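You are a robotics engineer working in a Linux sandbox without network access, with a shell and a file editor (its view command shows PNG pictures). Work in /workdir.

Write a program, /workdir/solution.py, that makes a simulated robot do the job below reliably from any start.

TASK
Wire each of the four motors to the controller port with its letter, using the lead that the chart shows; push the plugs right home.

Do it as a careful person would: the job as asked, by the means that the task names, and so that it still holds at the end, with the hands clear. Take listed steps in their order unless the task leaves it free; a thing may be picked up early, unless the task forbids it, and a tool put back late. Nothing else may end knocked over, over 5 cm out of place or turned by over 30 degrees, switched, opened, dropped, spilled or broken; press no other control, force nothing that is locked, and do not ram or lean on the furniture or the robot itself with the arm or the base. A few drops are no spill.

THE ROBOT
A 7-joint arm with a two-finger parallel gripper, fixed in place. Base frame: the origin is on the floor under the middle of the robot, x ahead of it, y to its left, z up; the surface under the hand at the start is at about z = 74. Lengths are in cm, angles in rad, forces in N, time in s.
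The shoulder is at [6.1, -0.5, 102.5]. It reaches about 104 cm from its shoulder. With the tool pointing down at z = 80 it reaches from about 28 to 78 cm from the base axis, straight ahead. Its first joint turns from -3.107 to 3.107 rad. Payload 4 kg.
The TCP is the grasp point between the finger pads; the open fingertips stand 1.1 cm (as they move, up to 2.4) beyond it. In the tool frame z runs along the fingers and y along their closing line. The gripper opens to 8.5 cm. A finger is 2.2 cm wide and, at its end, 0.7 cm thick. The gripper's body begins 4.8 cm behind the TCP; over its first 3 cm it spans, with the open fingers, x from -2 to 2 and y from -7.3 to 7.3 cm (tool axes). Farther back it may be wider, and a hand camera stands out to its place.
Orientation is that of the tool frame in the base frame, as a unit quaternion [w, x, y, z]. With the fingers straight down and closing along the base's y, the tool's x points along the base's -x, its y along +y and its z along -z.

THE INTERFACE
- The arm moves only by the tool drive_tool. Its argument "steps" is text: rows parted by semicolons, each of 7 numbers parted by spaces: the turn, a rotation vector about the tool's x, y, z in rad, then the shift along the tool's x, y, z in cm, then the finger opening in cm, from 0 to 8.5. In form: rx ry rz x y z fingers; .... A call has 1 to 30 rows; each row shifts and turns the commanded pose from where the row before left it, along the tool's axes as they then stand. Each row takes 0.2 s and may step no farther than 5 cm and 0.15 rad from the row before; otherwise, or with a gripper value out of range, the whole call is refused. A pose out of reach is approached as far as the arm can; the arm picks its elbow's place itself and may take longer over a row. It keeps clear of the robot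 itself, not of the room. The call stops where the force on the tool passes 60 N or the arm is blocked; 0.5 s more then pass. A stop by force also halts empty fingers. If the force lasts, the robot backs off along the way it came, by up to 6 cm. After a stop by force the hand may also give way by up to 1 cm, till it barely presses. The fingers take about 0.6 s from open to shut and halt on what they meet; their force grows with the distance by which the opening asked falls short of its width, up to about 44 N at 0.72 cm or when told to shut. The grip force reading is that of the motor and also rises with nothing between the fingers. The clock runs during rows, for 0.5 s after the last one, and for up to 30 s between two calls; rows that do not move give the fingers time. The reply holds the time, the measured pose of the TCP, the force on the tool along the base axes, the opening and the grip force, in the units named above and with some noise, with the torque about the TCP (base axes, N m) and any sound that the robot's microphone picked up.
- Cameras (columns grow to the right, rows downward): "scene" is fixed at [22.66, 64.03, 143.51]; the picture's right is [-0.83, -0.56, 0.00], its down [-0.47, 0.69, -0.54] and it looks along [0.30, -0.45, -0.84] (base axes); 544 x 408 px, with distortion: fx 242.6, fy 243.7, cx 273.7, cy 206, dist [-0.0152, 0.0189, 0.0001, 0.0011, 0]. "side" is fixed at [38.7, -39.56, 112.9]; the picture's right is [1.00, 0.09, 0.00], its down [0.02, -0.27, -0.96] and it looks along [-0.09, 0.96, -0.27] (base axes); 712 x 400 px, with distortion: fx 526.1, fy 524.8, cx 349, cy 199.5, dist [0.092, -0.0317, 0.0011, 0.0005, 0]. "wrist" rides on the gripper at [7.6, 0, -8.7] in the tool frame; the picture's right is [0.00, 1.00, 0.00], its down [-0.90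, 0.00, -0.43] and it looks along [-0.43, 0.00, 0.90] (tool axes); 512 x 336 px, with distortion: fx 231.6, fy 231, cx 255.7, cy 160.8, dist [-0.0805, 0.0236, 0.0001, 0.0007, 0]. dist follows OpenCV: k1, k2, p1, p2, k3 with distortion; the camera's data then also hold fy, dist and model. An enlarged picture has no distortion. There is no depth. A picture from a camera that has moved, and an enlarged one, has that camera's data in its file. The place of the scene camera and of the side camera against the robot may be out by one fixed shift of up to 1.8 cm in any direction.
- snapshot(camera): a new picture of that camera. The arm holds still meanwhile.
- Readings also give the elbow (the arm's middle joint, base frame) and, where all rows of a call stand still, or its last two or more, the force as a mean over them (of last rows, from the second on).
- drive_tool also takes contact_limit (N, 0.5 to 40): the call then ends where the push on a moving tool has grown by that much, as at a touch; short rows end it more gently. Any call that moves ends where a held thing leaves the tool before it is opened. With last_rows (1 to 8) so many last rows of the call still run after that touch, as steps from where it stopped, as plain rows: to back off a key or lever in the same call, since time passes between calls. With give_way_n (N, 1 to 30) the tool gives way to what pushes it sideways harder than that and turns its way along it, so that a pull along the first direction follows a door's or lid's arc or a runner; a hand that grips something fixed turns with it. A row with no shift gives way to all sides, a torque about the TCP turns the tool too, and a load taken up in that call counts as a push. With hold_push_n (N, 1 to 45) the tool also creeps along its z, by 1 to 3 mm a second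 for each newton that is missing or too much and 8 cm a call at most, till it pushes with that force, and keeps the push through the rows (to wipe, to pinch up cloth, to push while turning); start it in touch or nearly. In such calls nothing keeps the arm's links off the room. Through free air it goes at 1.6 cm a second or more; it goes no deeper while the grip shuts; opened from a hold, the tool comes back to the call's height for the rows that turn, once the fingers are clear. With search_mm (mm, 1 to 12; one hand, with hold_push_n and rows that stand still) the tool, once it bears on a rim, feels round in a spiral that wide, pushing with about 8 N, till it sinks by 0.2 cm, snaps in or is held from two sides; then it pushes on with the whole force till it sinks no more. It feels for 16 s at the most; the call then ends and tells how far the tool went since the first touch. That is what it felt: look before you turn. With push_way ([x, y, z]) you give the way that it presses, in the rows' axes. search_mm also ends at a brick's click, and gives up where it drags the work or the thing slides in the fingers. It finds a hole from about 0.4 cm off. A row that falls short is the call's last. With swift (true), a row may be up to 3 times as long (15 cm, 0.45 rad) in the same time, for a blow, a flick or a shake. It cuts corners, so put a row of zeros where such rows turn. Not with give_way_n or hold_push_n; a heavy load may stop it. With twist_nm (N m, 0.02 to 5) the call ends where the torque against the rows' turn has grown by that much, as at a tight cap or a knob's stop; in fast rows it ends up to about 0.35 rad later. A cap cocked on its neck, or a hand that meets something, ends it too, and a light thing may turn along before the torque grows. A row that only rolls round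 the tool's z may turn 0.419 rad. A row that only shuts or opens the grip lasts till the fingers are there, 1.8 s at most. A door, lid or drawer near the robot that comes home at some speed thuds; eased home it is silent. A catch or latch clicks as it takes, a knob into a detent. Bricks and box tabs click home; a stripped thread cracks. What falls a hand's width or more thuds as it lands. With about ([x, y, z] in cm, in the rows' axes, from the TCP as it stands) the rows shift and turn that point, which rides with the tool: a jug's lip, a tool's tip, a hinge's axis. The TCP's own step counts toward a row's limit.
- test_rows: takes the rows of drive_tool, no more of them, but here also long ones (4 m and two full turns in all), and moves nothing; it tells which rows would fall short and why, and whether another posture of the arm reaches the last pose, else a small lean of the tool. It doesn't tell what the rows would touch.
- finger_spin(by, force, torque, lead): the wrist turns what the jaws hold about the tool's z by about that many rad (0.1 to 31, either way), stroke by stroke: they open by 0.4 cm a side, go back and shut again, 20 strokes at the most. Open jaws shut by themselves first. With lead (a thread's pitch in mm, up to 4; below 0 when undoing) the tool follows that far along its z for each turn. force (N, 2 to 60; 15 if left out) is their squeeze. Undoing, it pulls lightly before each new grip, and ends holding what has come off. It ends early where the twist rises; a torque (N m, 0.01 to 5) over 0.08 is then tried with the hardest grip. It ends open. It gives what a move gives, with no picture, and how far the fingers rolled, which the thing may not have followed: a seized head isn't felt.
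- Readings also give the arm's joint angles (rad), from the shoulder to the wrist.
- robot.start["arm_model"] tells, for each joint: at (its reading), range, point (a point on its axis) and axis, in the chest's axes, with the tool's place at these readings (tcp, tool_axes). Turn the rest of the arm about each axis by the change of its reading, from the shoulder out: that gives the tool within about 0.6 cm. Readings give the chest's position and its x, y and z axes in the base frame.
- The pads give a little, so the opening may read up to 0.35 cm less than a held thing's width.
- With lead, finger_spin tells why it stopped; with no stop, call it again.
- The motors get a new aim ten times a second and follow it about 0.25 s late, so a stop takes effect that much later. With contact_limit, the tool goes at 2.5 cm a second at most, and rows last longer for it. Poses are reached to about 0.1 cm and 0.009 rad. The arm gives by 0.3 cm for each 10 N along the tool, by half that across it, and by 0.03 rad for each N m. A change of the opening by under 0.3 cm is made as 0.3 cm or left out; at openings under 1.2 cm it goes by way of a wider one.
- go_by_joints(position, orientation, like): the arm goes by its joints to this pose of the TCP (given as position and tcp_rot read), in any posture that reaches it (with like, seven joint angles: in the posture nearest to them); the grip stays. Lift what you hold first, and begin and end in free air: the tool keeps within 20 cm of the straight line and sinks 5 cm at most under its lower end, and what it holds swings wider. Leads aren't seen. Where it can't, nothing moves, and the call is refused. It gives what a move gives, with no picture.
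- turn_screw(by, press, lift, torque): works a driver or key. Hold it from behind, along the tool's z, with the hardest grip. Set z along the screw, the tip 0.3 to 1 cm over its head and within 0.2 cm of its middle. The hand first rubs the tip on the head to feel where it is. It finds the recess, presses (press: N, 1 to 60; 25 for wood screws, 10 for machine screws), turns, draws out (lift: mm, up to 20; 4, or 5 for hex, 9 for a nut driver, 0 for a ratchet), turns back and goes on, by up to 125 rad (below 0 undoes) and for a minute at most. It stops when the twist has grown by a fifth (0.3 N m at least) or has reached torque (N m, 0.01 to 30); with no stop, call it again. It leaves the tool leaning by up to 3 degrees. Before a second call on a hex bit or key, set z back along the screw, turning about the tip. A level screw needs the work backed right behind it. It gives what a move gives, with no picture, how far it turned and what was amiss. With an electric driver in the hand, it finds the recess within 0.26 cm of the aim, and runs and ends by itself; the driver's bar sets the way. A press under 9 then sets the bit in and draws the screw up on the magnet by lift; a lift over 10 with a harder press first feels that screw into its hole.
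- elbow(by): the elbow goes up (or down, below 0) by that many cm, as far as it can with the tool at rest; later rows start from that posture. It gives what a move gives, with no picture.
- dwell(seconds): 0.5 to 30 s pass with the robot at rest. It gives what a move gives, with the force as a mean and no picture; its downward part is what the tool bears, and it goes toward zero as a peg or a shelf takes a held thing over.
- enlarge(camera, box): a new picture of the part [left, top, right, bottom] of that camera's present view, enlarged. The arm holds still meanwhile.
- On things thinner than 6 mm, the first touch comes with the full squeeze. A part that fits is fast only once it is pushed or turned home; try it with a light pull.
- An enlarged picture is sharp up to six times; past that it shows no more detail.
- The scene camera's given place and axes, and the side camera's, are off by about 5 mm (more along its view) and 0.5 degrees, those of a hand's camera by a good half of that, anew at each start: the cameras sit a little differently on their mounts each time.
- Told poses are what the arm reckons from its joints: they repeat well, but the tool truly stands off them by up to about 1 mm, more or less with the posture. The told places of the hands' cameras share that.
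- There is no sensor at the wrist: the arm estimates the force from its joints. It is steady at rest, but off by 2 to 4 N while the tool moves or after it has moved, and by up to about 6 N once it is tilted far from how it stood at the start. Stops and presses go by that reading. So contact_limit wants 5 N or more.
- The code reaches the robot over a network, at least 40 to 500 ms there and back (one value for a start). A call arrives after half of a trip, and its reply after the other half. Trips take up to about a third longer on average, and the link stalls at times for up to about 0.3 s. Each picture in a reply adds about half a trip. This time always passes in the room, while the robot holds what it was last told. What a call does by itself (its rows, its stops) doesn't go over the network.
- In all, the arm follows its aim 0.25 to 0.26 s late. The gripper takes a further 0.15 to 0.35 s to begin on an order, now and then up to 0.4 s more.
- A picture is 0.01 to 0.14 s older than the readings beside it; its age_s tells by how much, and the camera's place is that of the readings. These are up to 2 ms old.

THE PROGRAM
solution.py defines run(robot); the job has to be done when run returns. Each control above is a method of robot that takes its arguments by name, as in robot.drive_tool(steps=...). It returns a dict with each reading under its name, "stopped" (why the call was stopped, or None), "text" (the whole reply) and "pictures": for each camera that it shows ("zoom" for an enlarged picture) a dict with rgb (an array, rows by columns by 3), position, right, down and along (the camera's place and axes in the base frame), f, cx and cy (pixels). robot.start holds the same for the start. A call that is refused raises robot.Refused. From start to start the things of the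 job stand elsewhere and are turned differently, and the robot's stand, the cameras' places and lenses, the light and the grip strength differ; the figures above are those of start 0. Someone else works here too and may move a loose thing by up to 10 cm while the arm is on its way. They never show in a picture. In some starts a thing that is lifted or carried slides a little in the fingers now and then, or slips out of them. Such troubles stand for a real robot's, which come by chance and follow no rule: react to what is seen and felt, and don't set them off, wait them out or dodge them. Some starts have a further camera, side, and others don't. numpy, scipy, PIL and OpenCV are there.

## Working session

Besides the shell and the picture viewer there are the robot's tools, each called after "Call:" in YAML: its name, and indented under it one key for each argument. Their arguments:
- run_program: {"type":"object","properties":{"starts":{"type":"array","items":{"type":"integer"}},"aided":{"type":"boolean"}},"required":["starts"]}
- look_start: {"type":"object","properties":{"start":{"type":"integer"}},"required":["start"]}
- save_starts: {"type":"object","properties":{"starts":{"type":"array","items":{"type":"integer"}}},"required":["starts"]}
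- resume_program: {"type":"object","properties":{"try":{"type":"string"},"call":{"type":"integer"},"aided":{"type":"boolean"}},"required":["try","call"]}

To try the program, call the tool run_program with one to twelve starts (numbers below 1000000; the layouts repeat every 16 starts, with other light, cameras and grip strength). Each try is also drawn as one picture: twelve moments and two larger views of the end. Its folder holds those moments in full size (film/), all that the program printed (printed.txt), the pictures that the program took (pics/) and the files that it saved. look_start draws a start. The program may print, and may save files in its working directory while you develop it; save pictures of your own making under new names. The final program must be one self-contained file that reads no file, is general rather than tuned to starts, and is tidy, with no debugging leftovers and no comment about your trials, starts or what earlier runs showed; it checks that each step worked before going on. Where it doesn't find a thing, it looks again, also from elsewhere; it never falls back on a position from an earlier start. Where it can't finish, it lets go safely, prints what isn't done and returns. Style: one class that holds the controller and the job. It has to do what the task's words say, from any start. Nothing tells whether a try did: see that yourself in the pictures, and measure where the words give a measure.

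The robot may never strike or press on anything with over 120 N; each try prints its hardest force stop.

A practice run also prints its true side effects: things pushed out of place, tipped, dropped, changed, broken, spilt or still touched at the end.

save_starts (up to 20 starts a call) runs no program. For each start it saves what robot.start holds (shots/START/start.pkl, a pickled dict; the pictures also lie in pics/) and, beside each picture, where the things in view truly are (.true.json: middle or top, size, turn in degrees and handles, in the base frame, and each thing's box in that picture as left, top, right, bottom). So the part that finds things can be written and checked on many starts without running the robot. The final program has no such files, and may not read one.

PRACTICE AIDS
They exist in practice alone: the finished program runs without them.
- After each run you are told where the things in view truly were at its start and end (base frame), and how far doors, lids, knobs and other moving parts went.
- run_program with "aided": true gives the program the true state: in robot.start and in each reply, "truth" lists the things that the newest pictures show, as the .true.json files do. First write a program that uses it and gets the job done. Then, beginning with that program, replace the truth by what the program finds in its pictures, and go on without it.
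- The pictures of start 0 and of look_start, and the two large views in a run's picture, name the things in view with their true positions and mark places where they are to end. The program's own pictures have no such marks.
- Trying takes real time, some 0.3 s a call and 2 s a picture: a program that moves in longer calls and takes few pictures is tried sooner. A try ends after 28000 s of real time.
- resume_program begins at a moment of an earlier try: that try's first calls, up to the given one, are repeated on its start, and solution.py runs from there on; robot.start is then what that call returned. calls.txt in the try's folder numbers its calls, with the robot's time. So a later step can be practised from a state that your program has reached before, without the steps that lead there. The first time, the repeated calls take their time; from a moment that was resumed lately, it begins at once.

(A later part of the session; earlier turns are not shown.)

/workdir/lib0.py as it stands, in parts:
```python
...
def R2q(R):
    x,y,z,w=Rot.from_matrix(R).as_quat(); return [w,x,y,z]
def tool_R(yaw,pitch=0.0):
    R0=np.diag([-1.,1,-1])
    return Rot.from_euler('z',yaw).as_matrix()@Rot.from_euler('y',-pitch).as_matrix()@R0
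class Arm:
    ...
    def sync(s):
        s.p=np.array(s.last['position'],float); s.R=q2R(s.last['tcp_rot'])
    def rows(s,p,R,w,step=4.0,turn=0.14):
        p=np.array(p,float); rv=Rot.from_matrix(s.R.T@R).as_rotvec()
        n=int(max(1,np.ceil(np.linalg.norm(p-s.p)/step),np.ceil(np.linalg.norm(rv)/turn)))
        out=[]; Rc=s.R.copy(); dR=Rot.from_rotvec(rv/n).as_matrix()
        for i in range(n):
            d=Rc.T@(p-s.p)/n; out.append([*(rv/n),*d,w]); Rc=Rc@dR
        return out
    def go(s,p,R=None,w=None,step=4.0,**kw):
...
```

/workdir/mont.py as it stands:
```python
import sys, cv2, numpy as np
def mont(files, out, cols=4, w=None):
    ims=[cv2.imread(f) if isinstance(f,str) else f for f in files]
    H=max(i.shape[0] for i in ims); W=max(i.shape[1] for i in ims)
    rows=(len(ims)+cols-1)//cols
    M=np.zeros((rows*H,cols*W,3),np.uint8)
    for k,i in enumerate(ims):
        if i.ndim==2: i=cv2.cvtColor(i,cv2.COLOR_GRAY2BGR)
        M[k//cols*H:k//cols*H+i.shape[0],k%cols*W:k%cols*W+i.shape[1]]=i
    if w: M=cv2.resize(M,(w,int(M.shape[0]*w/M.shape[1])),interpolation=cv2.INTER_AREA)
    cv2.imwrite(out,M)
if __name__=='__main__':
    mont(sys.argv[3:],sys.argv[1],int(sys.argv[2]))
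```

View /workdir/v/a.png

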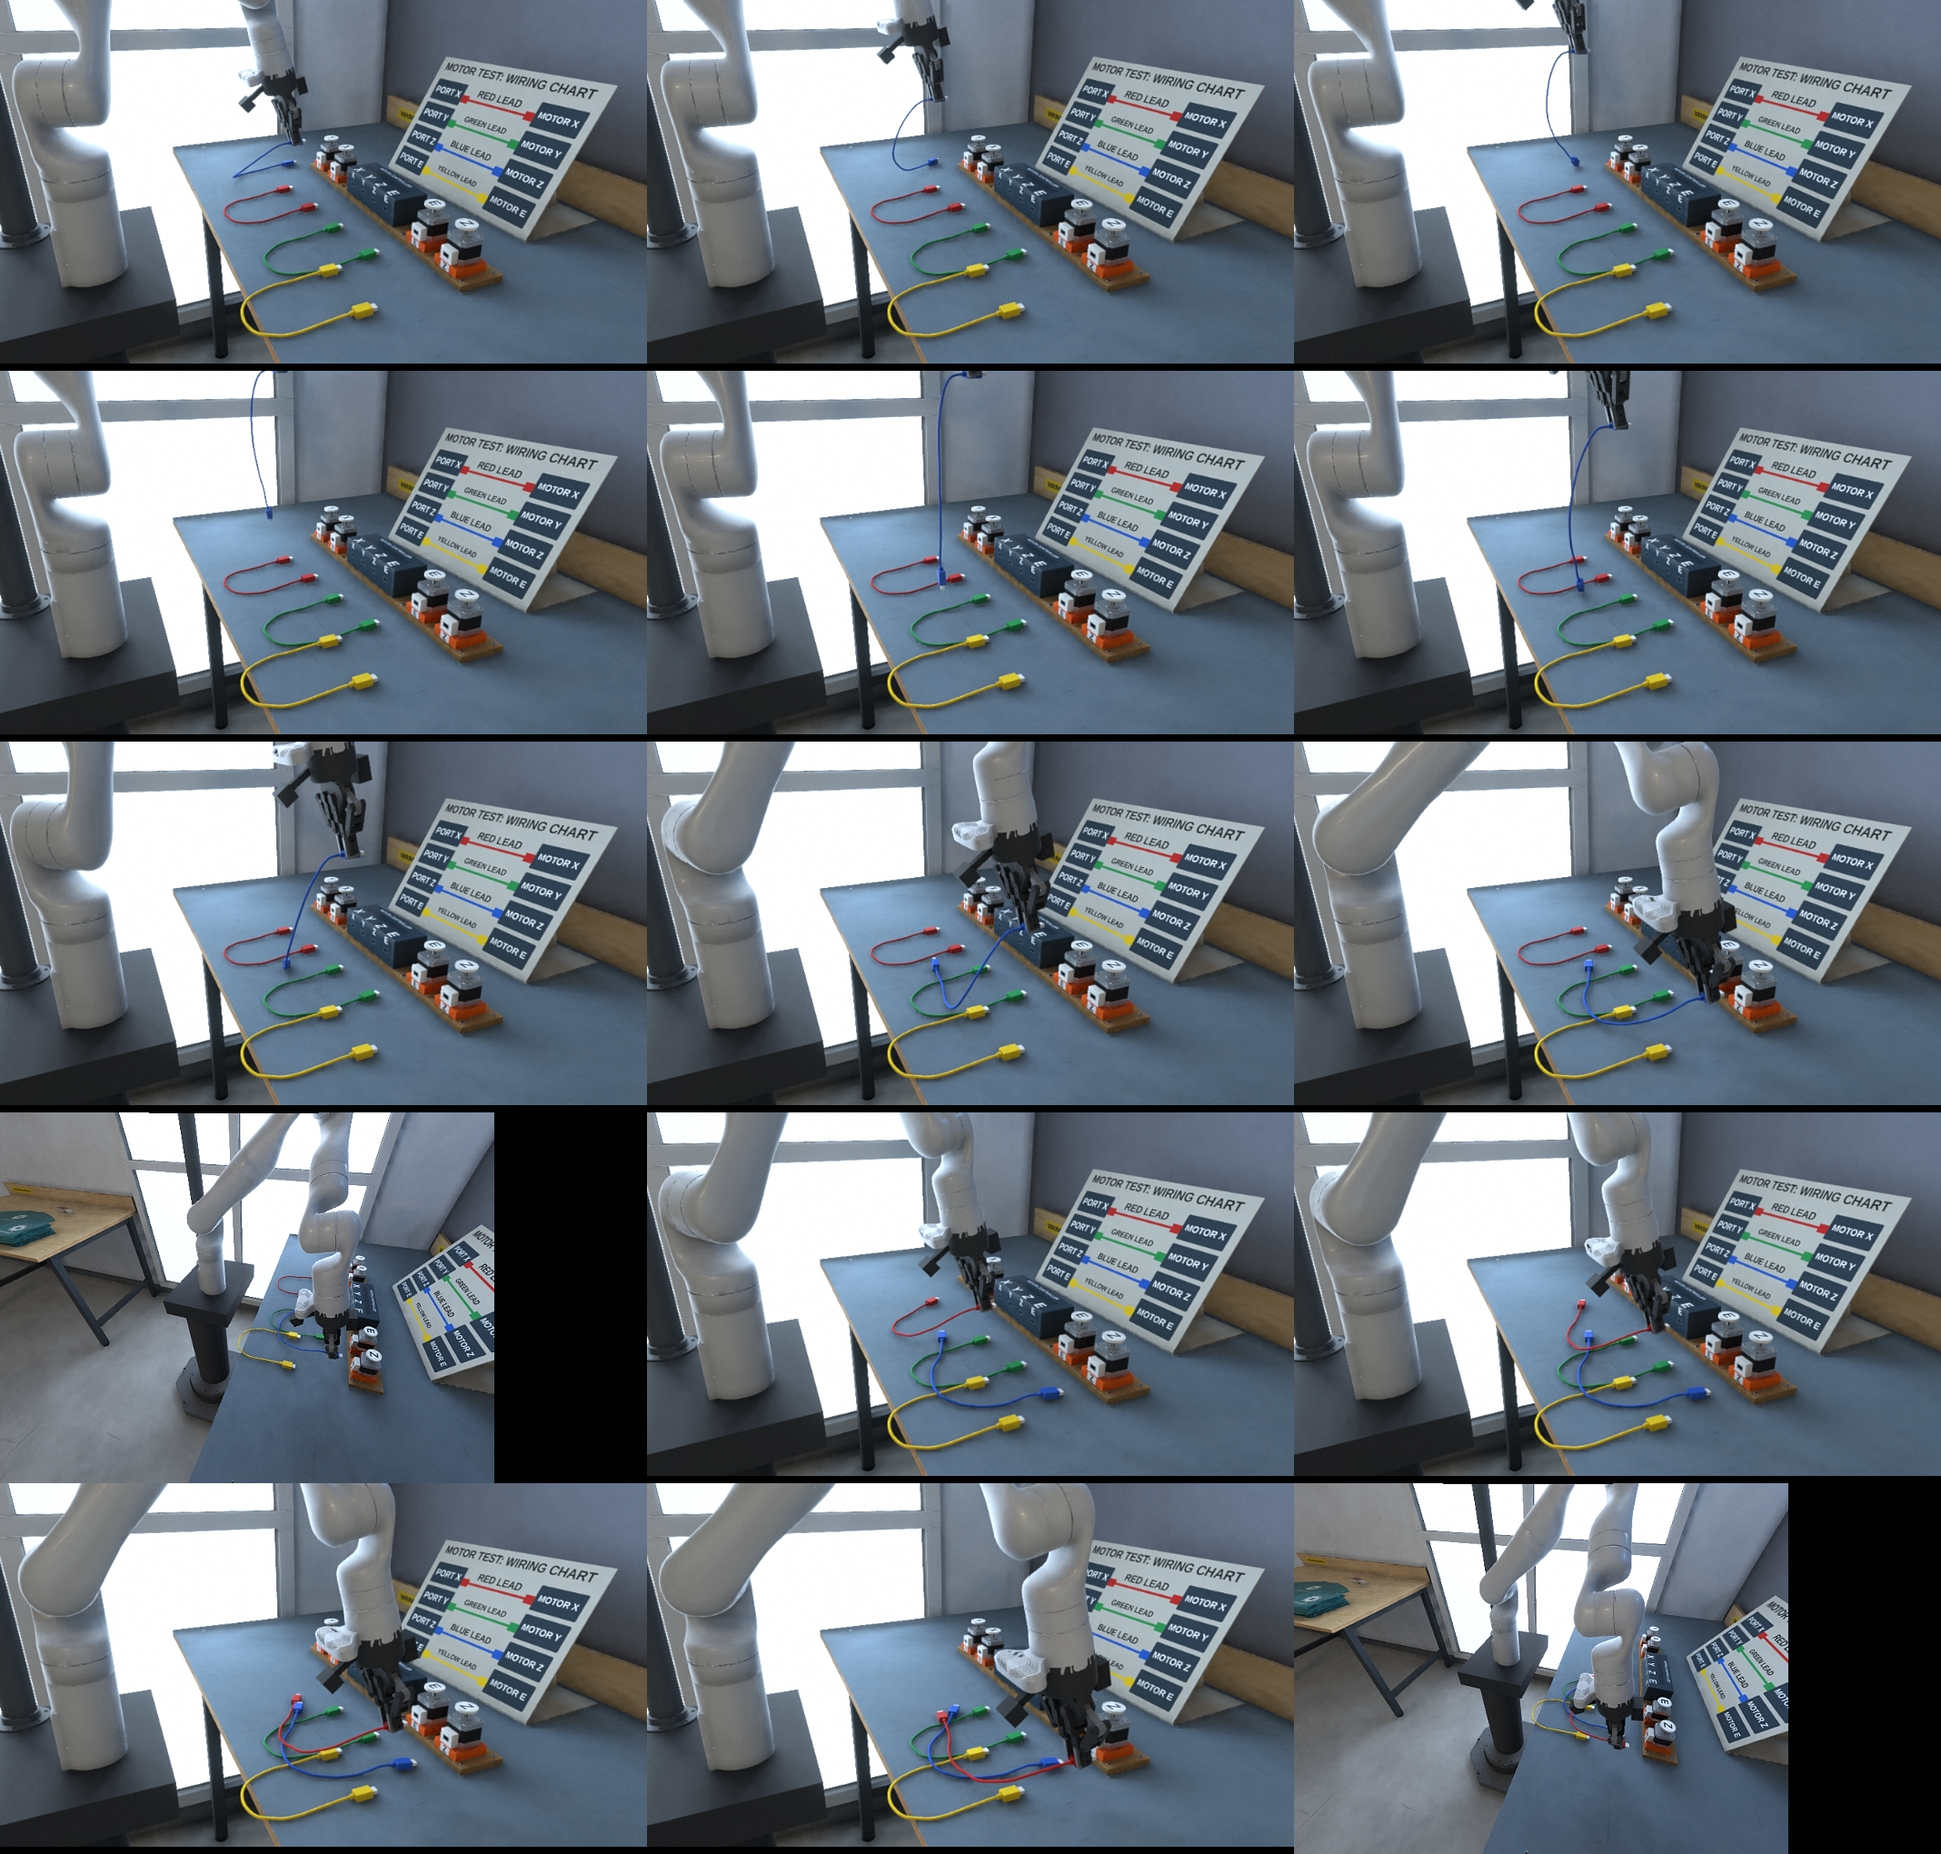

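```bash
cd /workdir; cat > cstat.py <<'E'
import pickle,json,numpy as np,cv2
import matplotlib
E
python3 -c "import matplotlib" ; cat > cstat.py <<'E'
import pickle,json,numpy as np,cv2
from mont import mont
ims=[]
for s in range(16):
    d=pickle.load(open(f'shots/{s}/start.pkl','rb'))
    rgb=d['pictures']['wrist']['rgb']
    hsv=cv2.cvtColor(cv2.GaussianBlur(rgb,(0,0),0.7).astype(np.float32)/255,cv2.COLOR_RGB2HSV)
    m=hsv[...,2]>0.2
    H,_,_=np.histogram2d(hsv[...,1][m],(hsv[...,0][m]+30)%360,bins=(100,180),range=((0,1),(0,360)))
    im=(np.clip(np.log1p(H)/4,0,1)*255).astype(np.uint8)[::-1]
    im=cv2.cvtColor(cv2.resize(im,(540,250),interpolation=cv2.INTER_NEAREST),cv2.COLOR_GRAY2BGR)
    for h in range(0,360,30): cv2.putText(im,str(h-30),(int(h*1.5),10),0,.35,(0,255,0)); cv2.line(im,(int(h*1.5),0),(int(h*1.5),250),(0,70,0))
    for v in (.25,.5,.75): cv2.line(im,(0,int(250*v)),(540,int(250*v)),(0,70,0))
    ims.append(im)
mont(ims,'v/a.png',4)
E
python3 cstat.py
cat lib0.py > solution.py; cat >> solution.py <<'E'
def run(robot):
    a=Arm(robot)
    def rep(): print('      ',a.last['joint angles'],a.last.get("joints allow a turn about the tool's z of"),a.last['elbow'])
    a.go([48,0,100],tool_R(0,0.25)); rep()
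    def test(p,R):
        r=robot.test_rows(steps='; '.join(' '.join('%.4f'%v for v in r) for r in a.rows(p,R,8.5,step=20,turn=0.6)))
        print('TEST',r)
    test([48,0,80],tool_R(1.5,0.25)); test([48,0,80],tool_R(-1.8,0.25)); test([95,0,80],tool_R(0,0.25)); test([81,0,80],tool_R(0,0))
    for y in (-0.6,-1.0,-1.4,-1.8,0): a.go([45,0,90],tool_R(y,0.25)); rep()
    a.go([45,0,108],tool_R(0,0.25)); rep()
    j=list(a.last['joint angles']); j[4]=j[4]+np.pi if j[4]<0 else j[4]-np.pi; j[5]=-j[5]; j[6]=j[6]+np.pi if j[6]<0 else j[6]-np.pi
    a.last=robot.go_by_joints(position=list(a.p),orientation=R2q(a.R),like=j); print(a.last['text']); a.sync()
    for p,y in (([45,0,90],0),([45,0,85],1.5),([45,0,85],2.6),([45,0,85],0),([45,0,85],-1.5),([45,0,85],-2.6),([45,0,85],0),([48,-30,85],0),([48,30,85],0),([48,30,85],-1.5),([70,30,95],0),([48,-30,95],1.2),([35,0,85],0),([35,0,105],0)): a.go(p,tool_R(y,0.25)); rep()
    robot.snapshot(camera='side')
E
```

```text
Traceback (most recent call last):
  File "<string>", line 1, in <module>
    import matplotlib
ModuleNotFoundError: No module named 'matplotlib'
```

Call:
run_program:
  starts: [6]
  aided: true

```text
start 6: the program ran to its end; ended at 70 s after 27 calls; force stops 0; side effects: none; picture: runs/008_start6/film.png
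truly, at the start (base frame, cm): blue lead middle [41.4, 26.8, 74.3]; blue plug middle [50.9, 33.1, 74.6], turned -85.0 degrees; blue plug middle [51.8, 22.1, 74.6], turned -85.0 degrees; red lead middle [35.0, 11.3, 74.3]; red plug middle [44.1, 18.1, 74.6], turned -83.0 degrees; red plug middle [45.6, 7.2, 74.6], turned -83.0 degrees; green lead middle [37.1, -9.3, 74.3]; green plug middle [46.4, -3.0, 74.6], turned -83.0 degrees; green plug middle [47.7, -13.9, 74.6], turned -83.0 degrees; yellow lead middle [29.8, -21.3, 74.3]; yellow plug middle [39.6, -15.7, 74.6], turned -90.0 degrees; yellow plug middle [39.7, -26.7, 74.6], turned -90.0 degrees; wiring chart middle [84.2, 1.3, 87.3], turned -87.0 degrees
truly, at the end (base frame, cm): blue lead middle [41.4, 26.8, 74.3]; blue plug middle [50.9, 33.1, 74.6], turned -85.0 degrees; blue plug middle [51.8, 22.1, 74.6], turned -85.0 degrees; red lead middle [35.0, 11.3, 74.3]; red plug middle [44.1, 18.1, 74.6], turned -83.0 degrees; red plug middle [45.6, 7.2, 74.6], turned -83.0 degrees; green lead middle [37.1, -9.3, 74.3]; green plug middle [46.4, -3.0, 74.6], turned -83.0 degrees; green plug middle [47.7, -13.9, 74.6], turned -83.0 degrees; yellow lead middle [29.8, -21.3, 74.3]; yellow plug middle [39.6, -15.7, 74.6], turned -90.0 degrees; yellow plug middle [39.7, -26.7, 74.6], turned -90.0 degrees
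, -0.01, 85.03] [0.089, -0.676, 0.726, 0.087] [-2.4, -1.8, -1.9] 8.52 None []
       [0.637, 0.934, 1.417, 2.011, 2.021, -1.429, 2.74] [5.934, -1.222] [34.1, 19.51, 127.01]
go [45  0 85] -> [44.85, -0.03, 85.08] [-0.035, 0.955, -0.267, -0.124] [-1.0, -1.5, -2.3] 8.52 None []
       [0.244, 0.632, 0.506, 1.775, 2.719, -1.094, 3.063] [6.283, -0.349] [30.5, 5.5, 136.17]
go [45  0 85] -> [44.87, 0.07, 85.05] [0.12, 0.0, 0.993, 0.0] [-0.7, -3.4, -1.9] 8.52 None []
       [0.801, 0.557, 1.112, 2.25, 2.094, -0.63, 1.058] [4.363, -2.967] [22.49, 15.69, 137.91]
go [45  0 85] -> [44.87, 0.07, 85.09] [0.089, 0.676, 0.726, -0.087] [0.3, -2.7, -1.8] 8.52 None []
       [1.049, 1.047, 1.543, 2.009, 2.206, -1.136, -0.658] [2.618, -4.538] [25.3, 31.31, 123.0]
go [45  0 85] -> [44.86, -0.03, 84.97] [0.03, 0.956, 0.265, -0.124] [0.1, -1.6, -1.6] 8.52 None []
       [0.852, 1.225, 1.628, 1.789, 2.175, -1.581, -1.656] [1.571, -5.585] [33.11, 29.19, 116.1]
go [45  0 85] -> [44.81, 0.03, 85.04] [0.122, 0.0, 0.993, 0.003] [-0.9, -2.2, -2.0] 8.52 None []
       [0.798, 0.555, 1.112, 2.253, 2.084, -0.632, 1.07] [4.363, -2.967] [22.48, 15.59, 137.91]
go [ 48 -30  85] -> [47.8, -30.0, 84.98] [0.121, 0.0, 0.993, 0.003] [0.8, -0.4, -3.9] 8.52 None []
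       [-0.115, 0.775, 0.983, 1.789, 2.094, -0.991, 1.559] [4.712, -2.269] [35.49, -4.2, 132.19]
go [48 30 85] -> [47.76, 30.09, 85.06] [0.122, 0.001, 0.993, -0.001] [0.0, -2.0, -1.9] 8.52 None []
       [1.417, 0.887, 1.197, 1.794, 2.199, -0.899, 0.106] [3.316, -3.665] [12.0, 32.41, 128.57]
go [48 30 85] -> [47.78, 30.02, 85.08] [0.09, 0.677, 0.725, -0.087] [0.6, -1.4, -1.5] 8.52 None []
       [1.342, 1.203, 1.454, 1.395, 2.204, -1.511, -1.492] [1.745, -5.061] [16.09, 38.2, 116.99]
go [70 30 95] -> [69.82, 30.06, 94.91] [0.12, -0.001, 0.993, -0.001] [1.1, -2.8, -2.3] 8.52 None []
       [0.838, 1.047, 1.152, 0.827, 2.25, -1.41, -0.096] [2.967, -3.316] [31.28, 26.7, 122.99]
go [ 48 -30  95] -> [47.84, -29.92, 94.93] [0.102, -0.562, 0.818, 0.075] [-0.2, -1.7, -3.1] 8.52 None []
       [-0.34, 0.721, 0.791, 1.332, 2.457, -1.48, 2.377] [5.76, -0.873] [32.3, -10.1, 133.8]
go [35  0 85] -> [34.81, 0.11, 85.1] [0.122, 0.0, 0.993, 0.0] [-0.2, -2.8, -3.4] 8.52 None []
       [0.571, 0.22, 0.675, 2.532, 2.449, -0.244, 0.737] [3.84, -2.967] [14.41, 4.6, 143.5]
go [ 35   0 105] -> [34.86, 0.06, 90.28] [0.122, 0.0, 0.993, 0.001] [0.0, -2.0, -3.7] 8.52 None []
       [1.269, 0.017, 1.326, 2.447, 3.07, -0.447, 0.115] [4.887, -2.793] [7.4, 1.0, 144.5]
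```

```bash
cd /workdir; d=$(ls -d runs/* | tail -1); grep -v "^tru" $d/printed.txt | cut -c1-600 | head -48
```

```text
go [ 48   0 100] -> [47.94, 0.03, 99.96] [0.127, 0.002, 0.992, 0.001] [0.2, -1.9, -1.7] 8.52 None []
       [0.646, 0.162, 0.754, 1.915, -0.176, 0.859, -2.957] [1.047, -6.283] [12.22, 3.81, 143.91]
TEST {'stopped': None, 'text': 'every row is in reach', 'every row is in reach': '', 'truth': [{'name': 'blue lead', 'centre': [41.4, 26.8, 74.3], 'corners': [[36.8, 29.9, 74.2], [37.4, 22.7, 74.2], [49.8, 21.9, 74.6], [48.9, 32.9, 74.6]], 'top_z': 74.6}, {'name': 'blue plug', 'centre': [50.9, 33.1, 74.6], 'size': [1.6, 1.2, 4.2], 'yaw': -85.0, 'tilt': 90, 'foot_top_z': [74.0, 75.2]}, {'name': 'blue plug', 'centre': [51.8, 22.1, 74.6], 'size': [1.6, 1.2, 4.2], 'yaw': -85.0, 'tilt': 90, 'foot_top_z': [74.0, 75.2]}, {'name': 'red lead', 'centre': [35.0, 11.3, 74.3], 'corners': [[30.3, 14.9, 74.2
TEST {'stopped': None, 'text': 'would fall short: row 2, 3 (row 2: joint 6, 7 at its end (1 is at the shoulder); short by 0.9 cm and 0.087 rad; another posture of the arm reaches the last pose)', 'would fall short': 'row 2, 3 (row 2: joint 6, 7 at its end (1 is at the shoulder); short by 0.9 cm and 0.087 rad; another posture of the arm reaches the last pose)', 'truth': [{'name': 'blue lead', 'centre': [41.4, 26.8, 74.3], 'corners': [[36.8, 29.9, 74.2], [37.4, 22.7, 74.2], [49.8, 21.9, 74.6], [48.9, 32.9, 74.6]], 'top_z': 74.6}, {'name': 'blue plug', 'centre': [50.9, 33.1, 74.6], 'size': [1.6, 
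TEST {'stopped': None, 'text': 'would fall short: row 3 (row 3: joint 7 at its end (1 is at the shoulder); short by 9.6 cm and 0.0 rad; no clear posture reaches the last pose from here; it does with the tool turned by [0.0, -0.524, 0.0] rad about the base axes)', 'would fall short': 'row 3 (row 3: joint 7 at its end (1 is at the shoulder); short by 9.6 cm and 0.0 rad; no clear posture reaches the last pose from here; it does with the tool turned by [0.0, -0.524, 0.0] rad about the base axes)', 'truth': [{'name': 'blue lead', 'centre': [41.4, 26.8, 74.3], 'corners': [[36.8, 29.9, 74.2], [37.4, 
TEST {'stopped': None, 'text': 'would fall short: row 2 (row 2: joint 7 at its end (1 is at the shoulder); short by 2.1 cm and 0.017 rad; no clear posture reaches the last pose from here; it does with the tool turned by [0.0, -0.262, 0.0] rad about the base axes)', 'would fall short': 'row 2 (row 2: joint 7 at its end (1 is at the shoulder); short by 2.1 cm and 0.017 rad; no clear posture reaches the last pose from here; it does with the tool turned by [0.0, -0.262, 0.0] rad about the base axes)', 'truth': [{'name': 'blue lead', 'centre': [41.4, 26.8, 74.3], 'corners': [[36.8, 29.9, 74.2], [37
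go [45  0 90] -> [45.01, 0.0, 89.95] [0.119, 0.295, 0.947, -0.038] [1.9, -1.2, -0.8] 8.52 None []
       [1.08, 0.574, 1.363, 2.142, -0.709, 0.744, -3.063] [0.524, -6.283] [17.89, 20.1, 137.5]
go [45  0 90] -> [44.97, 0.07, 90.0] [0.11, 0.477, 0.87, -0.059] [0.3, -2.3, -2.1] 8.52 None []
       [1.079, 1.19, 1.911, 2.07, -1.094, 1.417, -3.063] [0.0, -6.283] [25.78, 34.01, 117.61]
go [45  0 90] -> [44.98, -0.05, 89.97] [0.104, 0.558, 0.821, -0.07] [-1.2, 0.0, -0.4] 8.52 None []
       [0.834, 1.63, 2.361, 2.023, -1.251, 2.049, -3.054] [0.0, -6.283] [35.38, 29.99, 99.49]
go [45  0 90] -> [44.85, -0.06, 89.97] [0.104, 0.561, 0.818, -0.069] [-0.7, -0.7, -0.6] 8.52 None []
       [0.834, 1.63, 2.361, 2.025, -1.248, 2.049, -3.061] [0.0, -6.283] [35.38, 29.99, 99.49]
go [45  0 90] -> [44.89, -0.1, 90.06] [0.12, -0.295, 0.947, 0.038] [-0.3, -0.5, -1.7] 8.52 None []
       [0.815, 1.082, 1.869, 2.145, -1.234, 1.641, -1.147] [1.92, -6.283] [32.7, 26.3, 121.7]
go [ 45   0 108] -> [44.85, -0.14, 108.05] [0.12, -0.293, 0.948, 0.037] [-0.7, -2.7, -2.5] 8.52 None []
       [0.983, 0.71, 2.023, 1.758, -0.888, 1.728, -1.524] [1.745, -5.236] [22.68, 22.39, 134.0]
clock: 25.8
position: [45.02, 0.02, 107.97]
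tcp_rot: [0.128, 0.0, 0.992, -0.001]
force: [0.1, -2.5, -0.4]
torque: [0.36, 0.1, 0.06]
width: 8.52
gripper_force: 0.0
joint angles: [1.056, 0.846, 2.175, 1.796, 2.218, -1.717, 1.054]
elbow: [22.99, 26.98, 129.99]
chest position: [-0.0, 0.01, 102.48]
chest axes: [[1.0, 0.0, 0.0], [0.0, 1.0, 0.0], [0.0, 0.0, 1.0]]
go [45  0 90] -> [44.77, 0.01, 90.01] [0.123, 0.0, 0.992, 0.001] [-0.3, -1.5, -1.1] 8.52 None []
       [0.974, 1.068, 1.894, 2.189, 1.92, -1.452, 1.306] [4.363, -2.967] [28.01, 30.0, 122.21]
go [45  0 85] -> [44.83, -0.01, 85.03] [0.089, -0.676, 0.726, 0.087] [-2.4, -1.8, -1.9] 8.52 None []
       [0.637, 0.934, 1.417, 2.011, 2.021, -1.429, 2.74] [5.934, -1.222] [34.1, 19.51, 127.01]
go [45  0 85] -> [44.85, -0.03, 85.08] [-0.035, 0.955, -0.267, -0.124] [-1.0, -1.5, -2.3] 8.52 None []
       [0.244, 0.632, 0.506, 1.775, 2.719, -1.094, 3.063] [6.283, -0.349] [30.5, 5.5, 136.17]
go [45  0 85] -> [44.87, 0.07, 85.05] [0.12, 0.0, 0.993, 0.0] [-0.7, -3.4, -1.9] 8.52 None []
       [0.801, 0.557, 1.112, 2.25, 2.094, -0.63, 1.058] [4.363, -2.967] [22.49, 15.69, 137.91]
go [45  0 85] -> [44.87, 0.07, 85.09] [0.089, 0.676, 0.726, -0.087] [0.3, -2.7, -1.8] 8.52 None []
       [1.049, 1.047, 1.543, 2.009, 2.206, -1.136, -0.658] [2.618, -4.538] [25.3, 31.31, 123.0]
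go [45  0 85] -> [44.86, -0.03, 84.97] [0.03, 0.956, 0.265, -0.124] [0.1, -1.6, -1.6] 8.52 None []
       [0.852, 1.225, 1.628, 1.789, 2.175, -1.581, -1.656] [1.571, -5.585] [33.11, 29.19, 116.1]
go [45  0 85] -> [44.81, 0.03, 85.04] [0.122, 0.0, 0.993, 0.003] [-0.9, -2.2, -2.0] 8.52 None []
       [0.798, 0.555, 1.112, 2.253, 2.084, -0.632, 1.07] [4.363, -2.967] [22.48, 15.59, 137.91]
go [ 48 -30  85] -> [47.8, -30.0, 84.98] [0.121, 0.0, 0.993, 0.003] [0.8, -0.4, -3.9] 8.52 None []
       [-0.115, 0.775, 0.983, 1.789, 2.094, -0.991, 1.559] [4.712, -2.269] [35.49, -4.2, 132.19]
go [48 30 85] -> [47.76, 30.09, 85.06] [0.122, 0.001, 0.993, -0.001] [0.0, -2.0, -1.9] 8.52 None []
       [1.417, 0.887, 1.197, 1.794, 2.199, -0.899, 0.106] [3.316, -3.665] [12.0, 32.41, 128.57]
go [48 30 85] -> [47.78, 30.02, 85.08] [0.09, 0.677, 0.725, -0.087] [0.6, -1.4, -1.5] 8.52 None []
```

View /workdir/v/a.png

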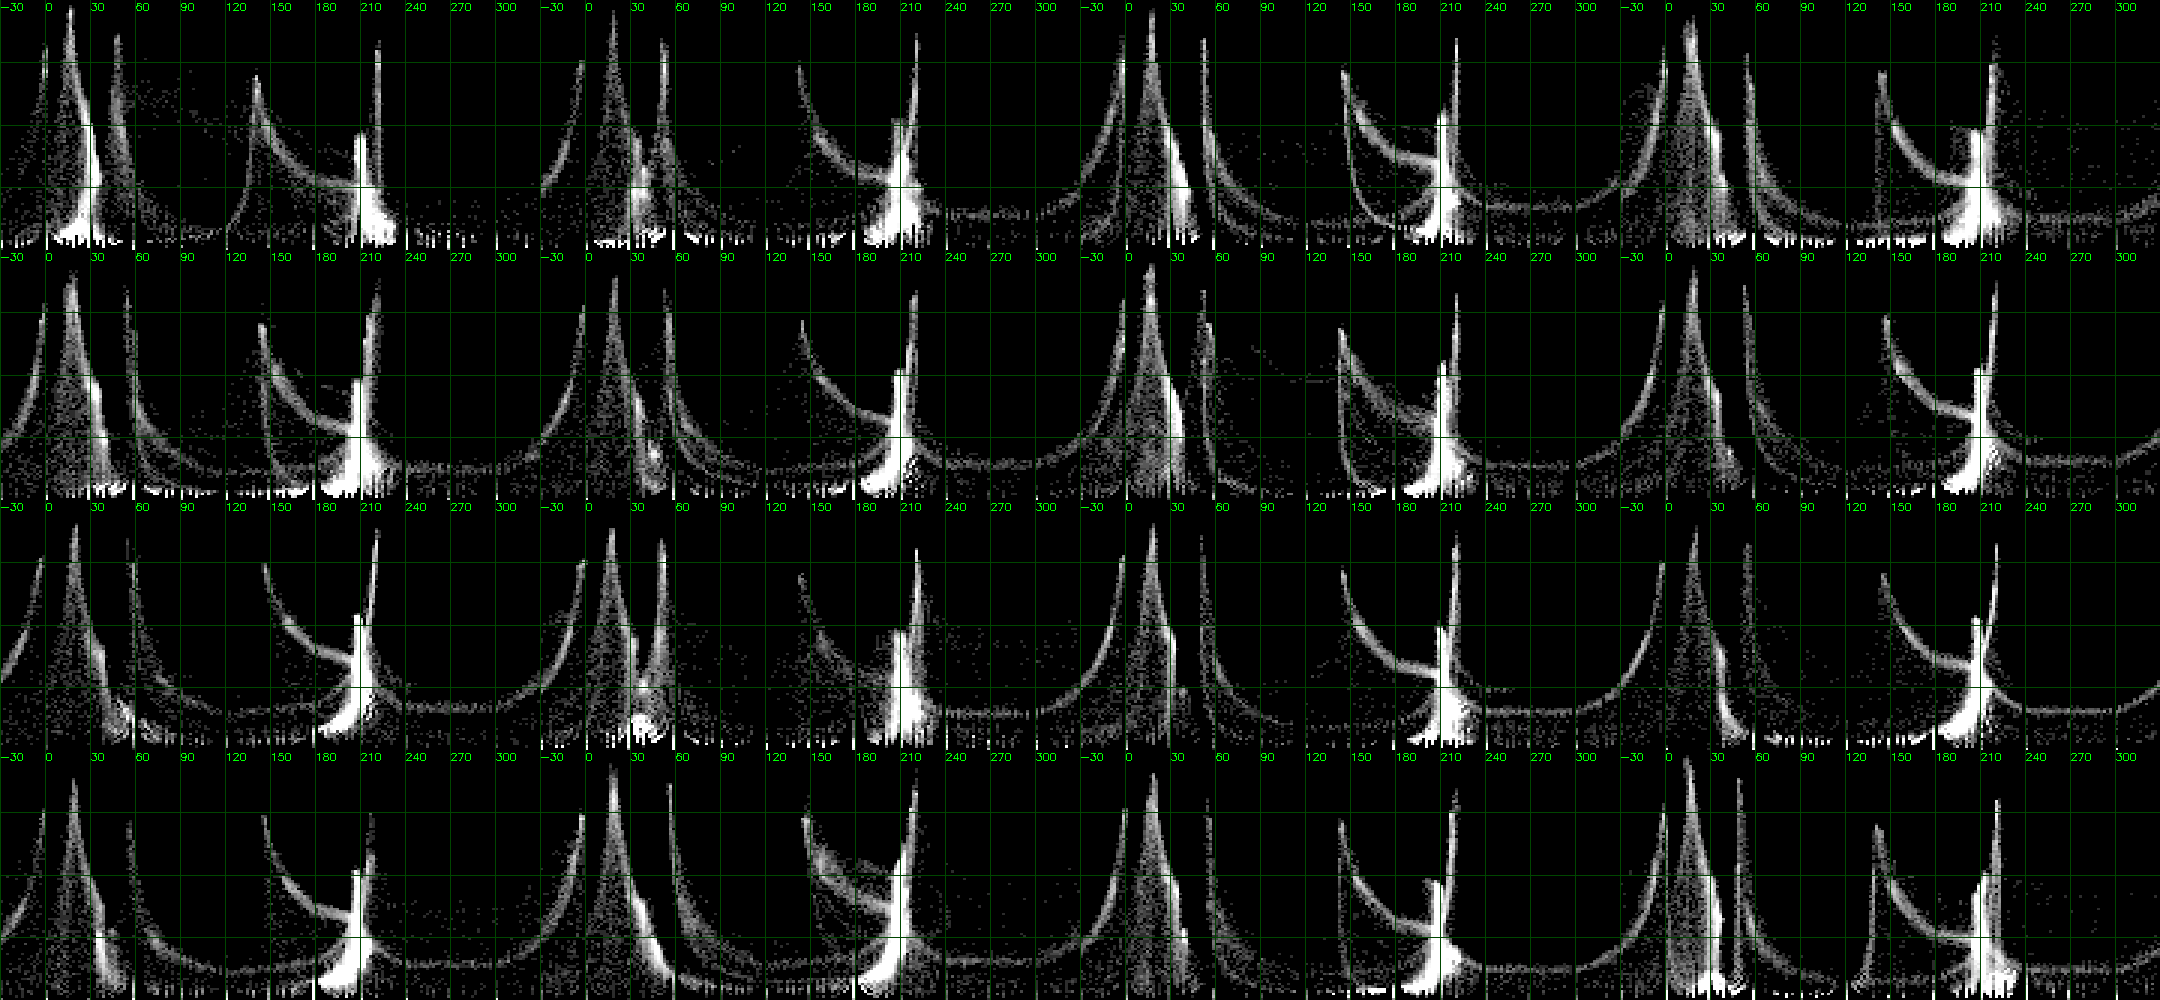

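```bash
cd /workdir; cat > geo2.py <<'E'
import pickle, numpy as np, cv2
from scipy.spatial.transform import Rotation as Rot
from mont import mont
out=pickle.load(open('runs/004_start6/geo.pkl','rb')); x=np.array([.054,.203,.214,-.0008,.0081,.0031])
def rect(pic,o,u,v,W,H,k=60):
    R=np.array([pic['right'],pic['down'],pic['along']]).T; C=pic['position']+R@x[:3]; R=R@Rot.from_rotvec(x[3:6]).as_matrix()
    a,b=np.meshgrid(np.arange(W*k)/k,np.arange(H*k)/k)
    d=(np.array(o)+a[...,None]*u+b[...,None]*v-C)@R
    m=(d[...,:2]/d[...,2:]*pic['f']+[pic['cx'],pic['cy']]).astype(np.float32)
    im=cv2.remap(pic['rgb'][...,::-1],m[...,0],m[...,1],cv2.INTER_CUBIC)
    for i in range(W): cv2.line(im,(i*k,0),(i*k,H*k),(0,255,0),1)
    for i in range(H): cv2.line(im,(0,i*k),(W*k,i*k),(0,255,0),1)
    return im
Y=np.array([0,-1.,0]);Z=np.array([0,0,-1.]);X=np.array([-1.,0,0])
ims=[rect(out[8][0],[55.82,22.67,85],Y,Z,10,11),rect(out[4][0],[55.82,6.15,85],Y,Z,10,11),rect(out[11][0],[65.82,22.67,76.7],Y,X,10,11)]
mont(ims,'v/a.png',3)
# hand-picked triangulation helper
def tri(obs):
    A=np.zeros((3,3));b=np.zeros(3)
    for i,u,v in obs:
        pic=out[i][0];R=np.array([pic['right'],pic['down'],pic['along']]).T; C=pic['position']+R@x[:3]; R=R@Rot.from_rotvec(x[3:6]).as_matrix()
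        d=R@[(u%512-pic['cx'])/pic['f'],(v%333-pic['cy'])/pic['f'],1]; d/=np.linalg.norm(d); M=np.eye(3)-np.outer(d,d); A+=M; b+=M@C
    return (np.linalg.solve(A,b)-[55.82,1.15,74]).round(2)
print('disc X',tri([(8,203,968),(9,722,946),(10,1248,942),(11,1743,910)]))
print('label X',tri([(8,205,710),(9,692,739),(10,1282,723),(11,1752,718)]))
print('bracket top front corner',tri([(8,112,733),(9,632,771),(10,1202,730),(11,1680,727)]))
print('motor screw',tri([(8,146,887),(9,676,874),(10,1196,862),(11,1698,833)]))
print('letter Y port',tri([(4,381,503),(5,811,483),(6,1409,518),(7,1887,441)]))
print('board corner',tri([(1,551,72),(3,1572,26)]))
print('ctrl top corner',tri([(5,520,560),(6,1058,485)]))
E
python3 geo2.py
```

```text
disc X [ 3.32 16.52  8.61]
label X [ 0.   16.53  1.97]
bracket top front corner [ 0.2  13.82  2.65]
motor screw [ 2.55 14.71  6.22]
letter Y port [0.06 2.18 5.98]
board corner [ -0.07 -28.96  -0.17]
ctrl top corner [ 0.27 -9.28  6.79]
```

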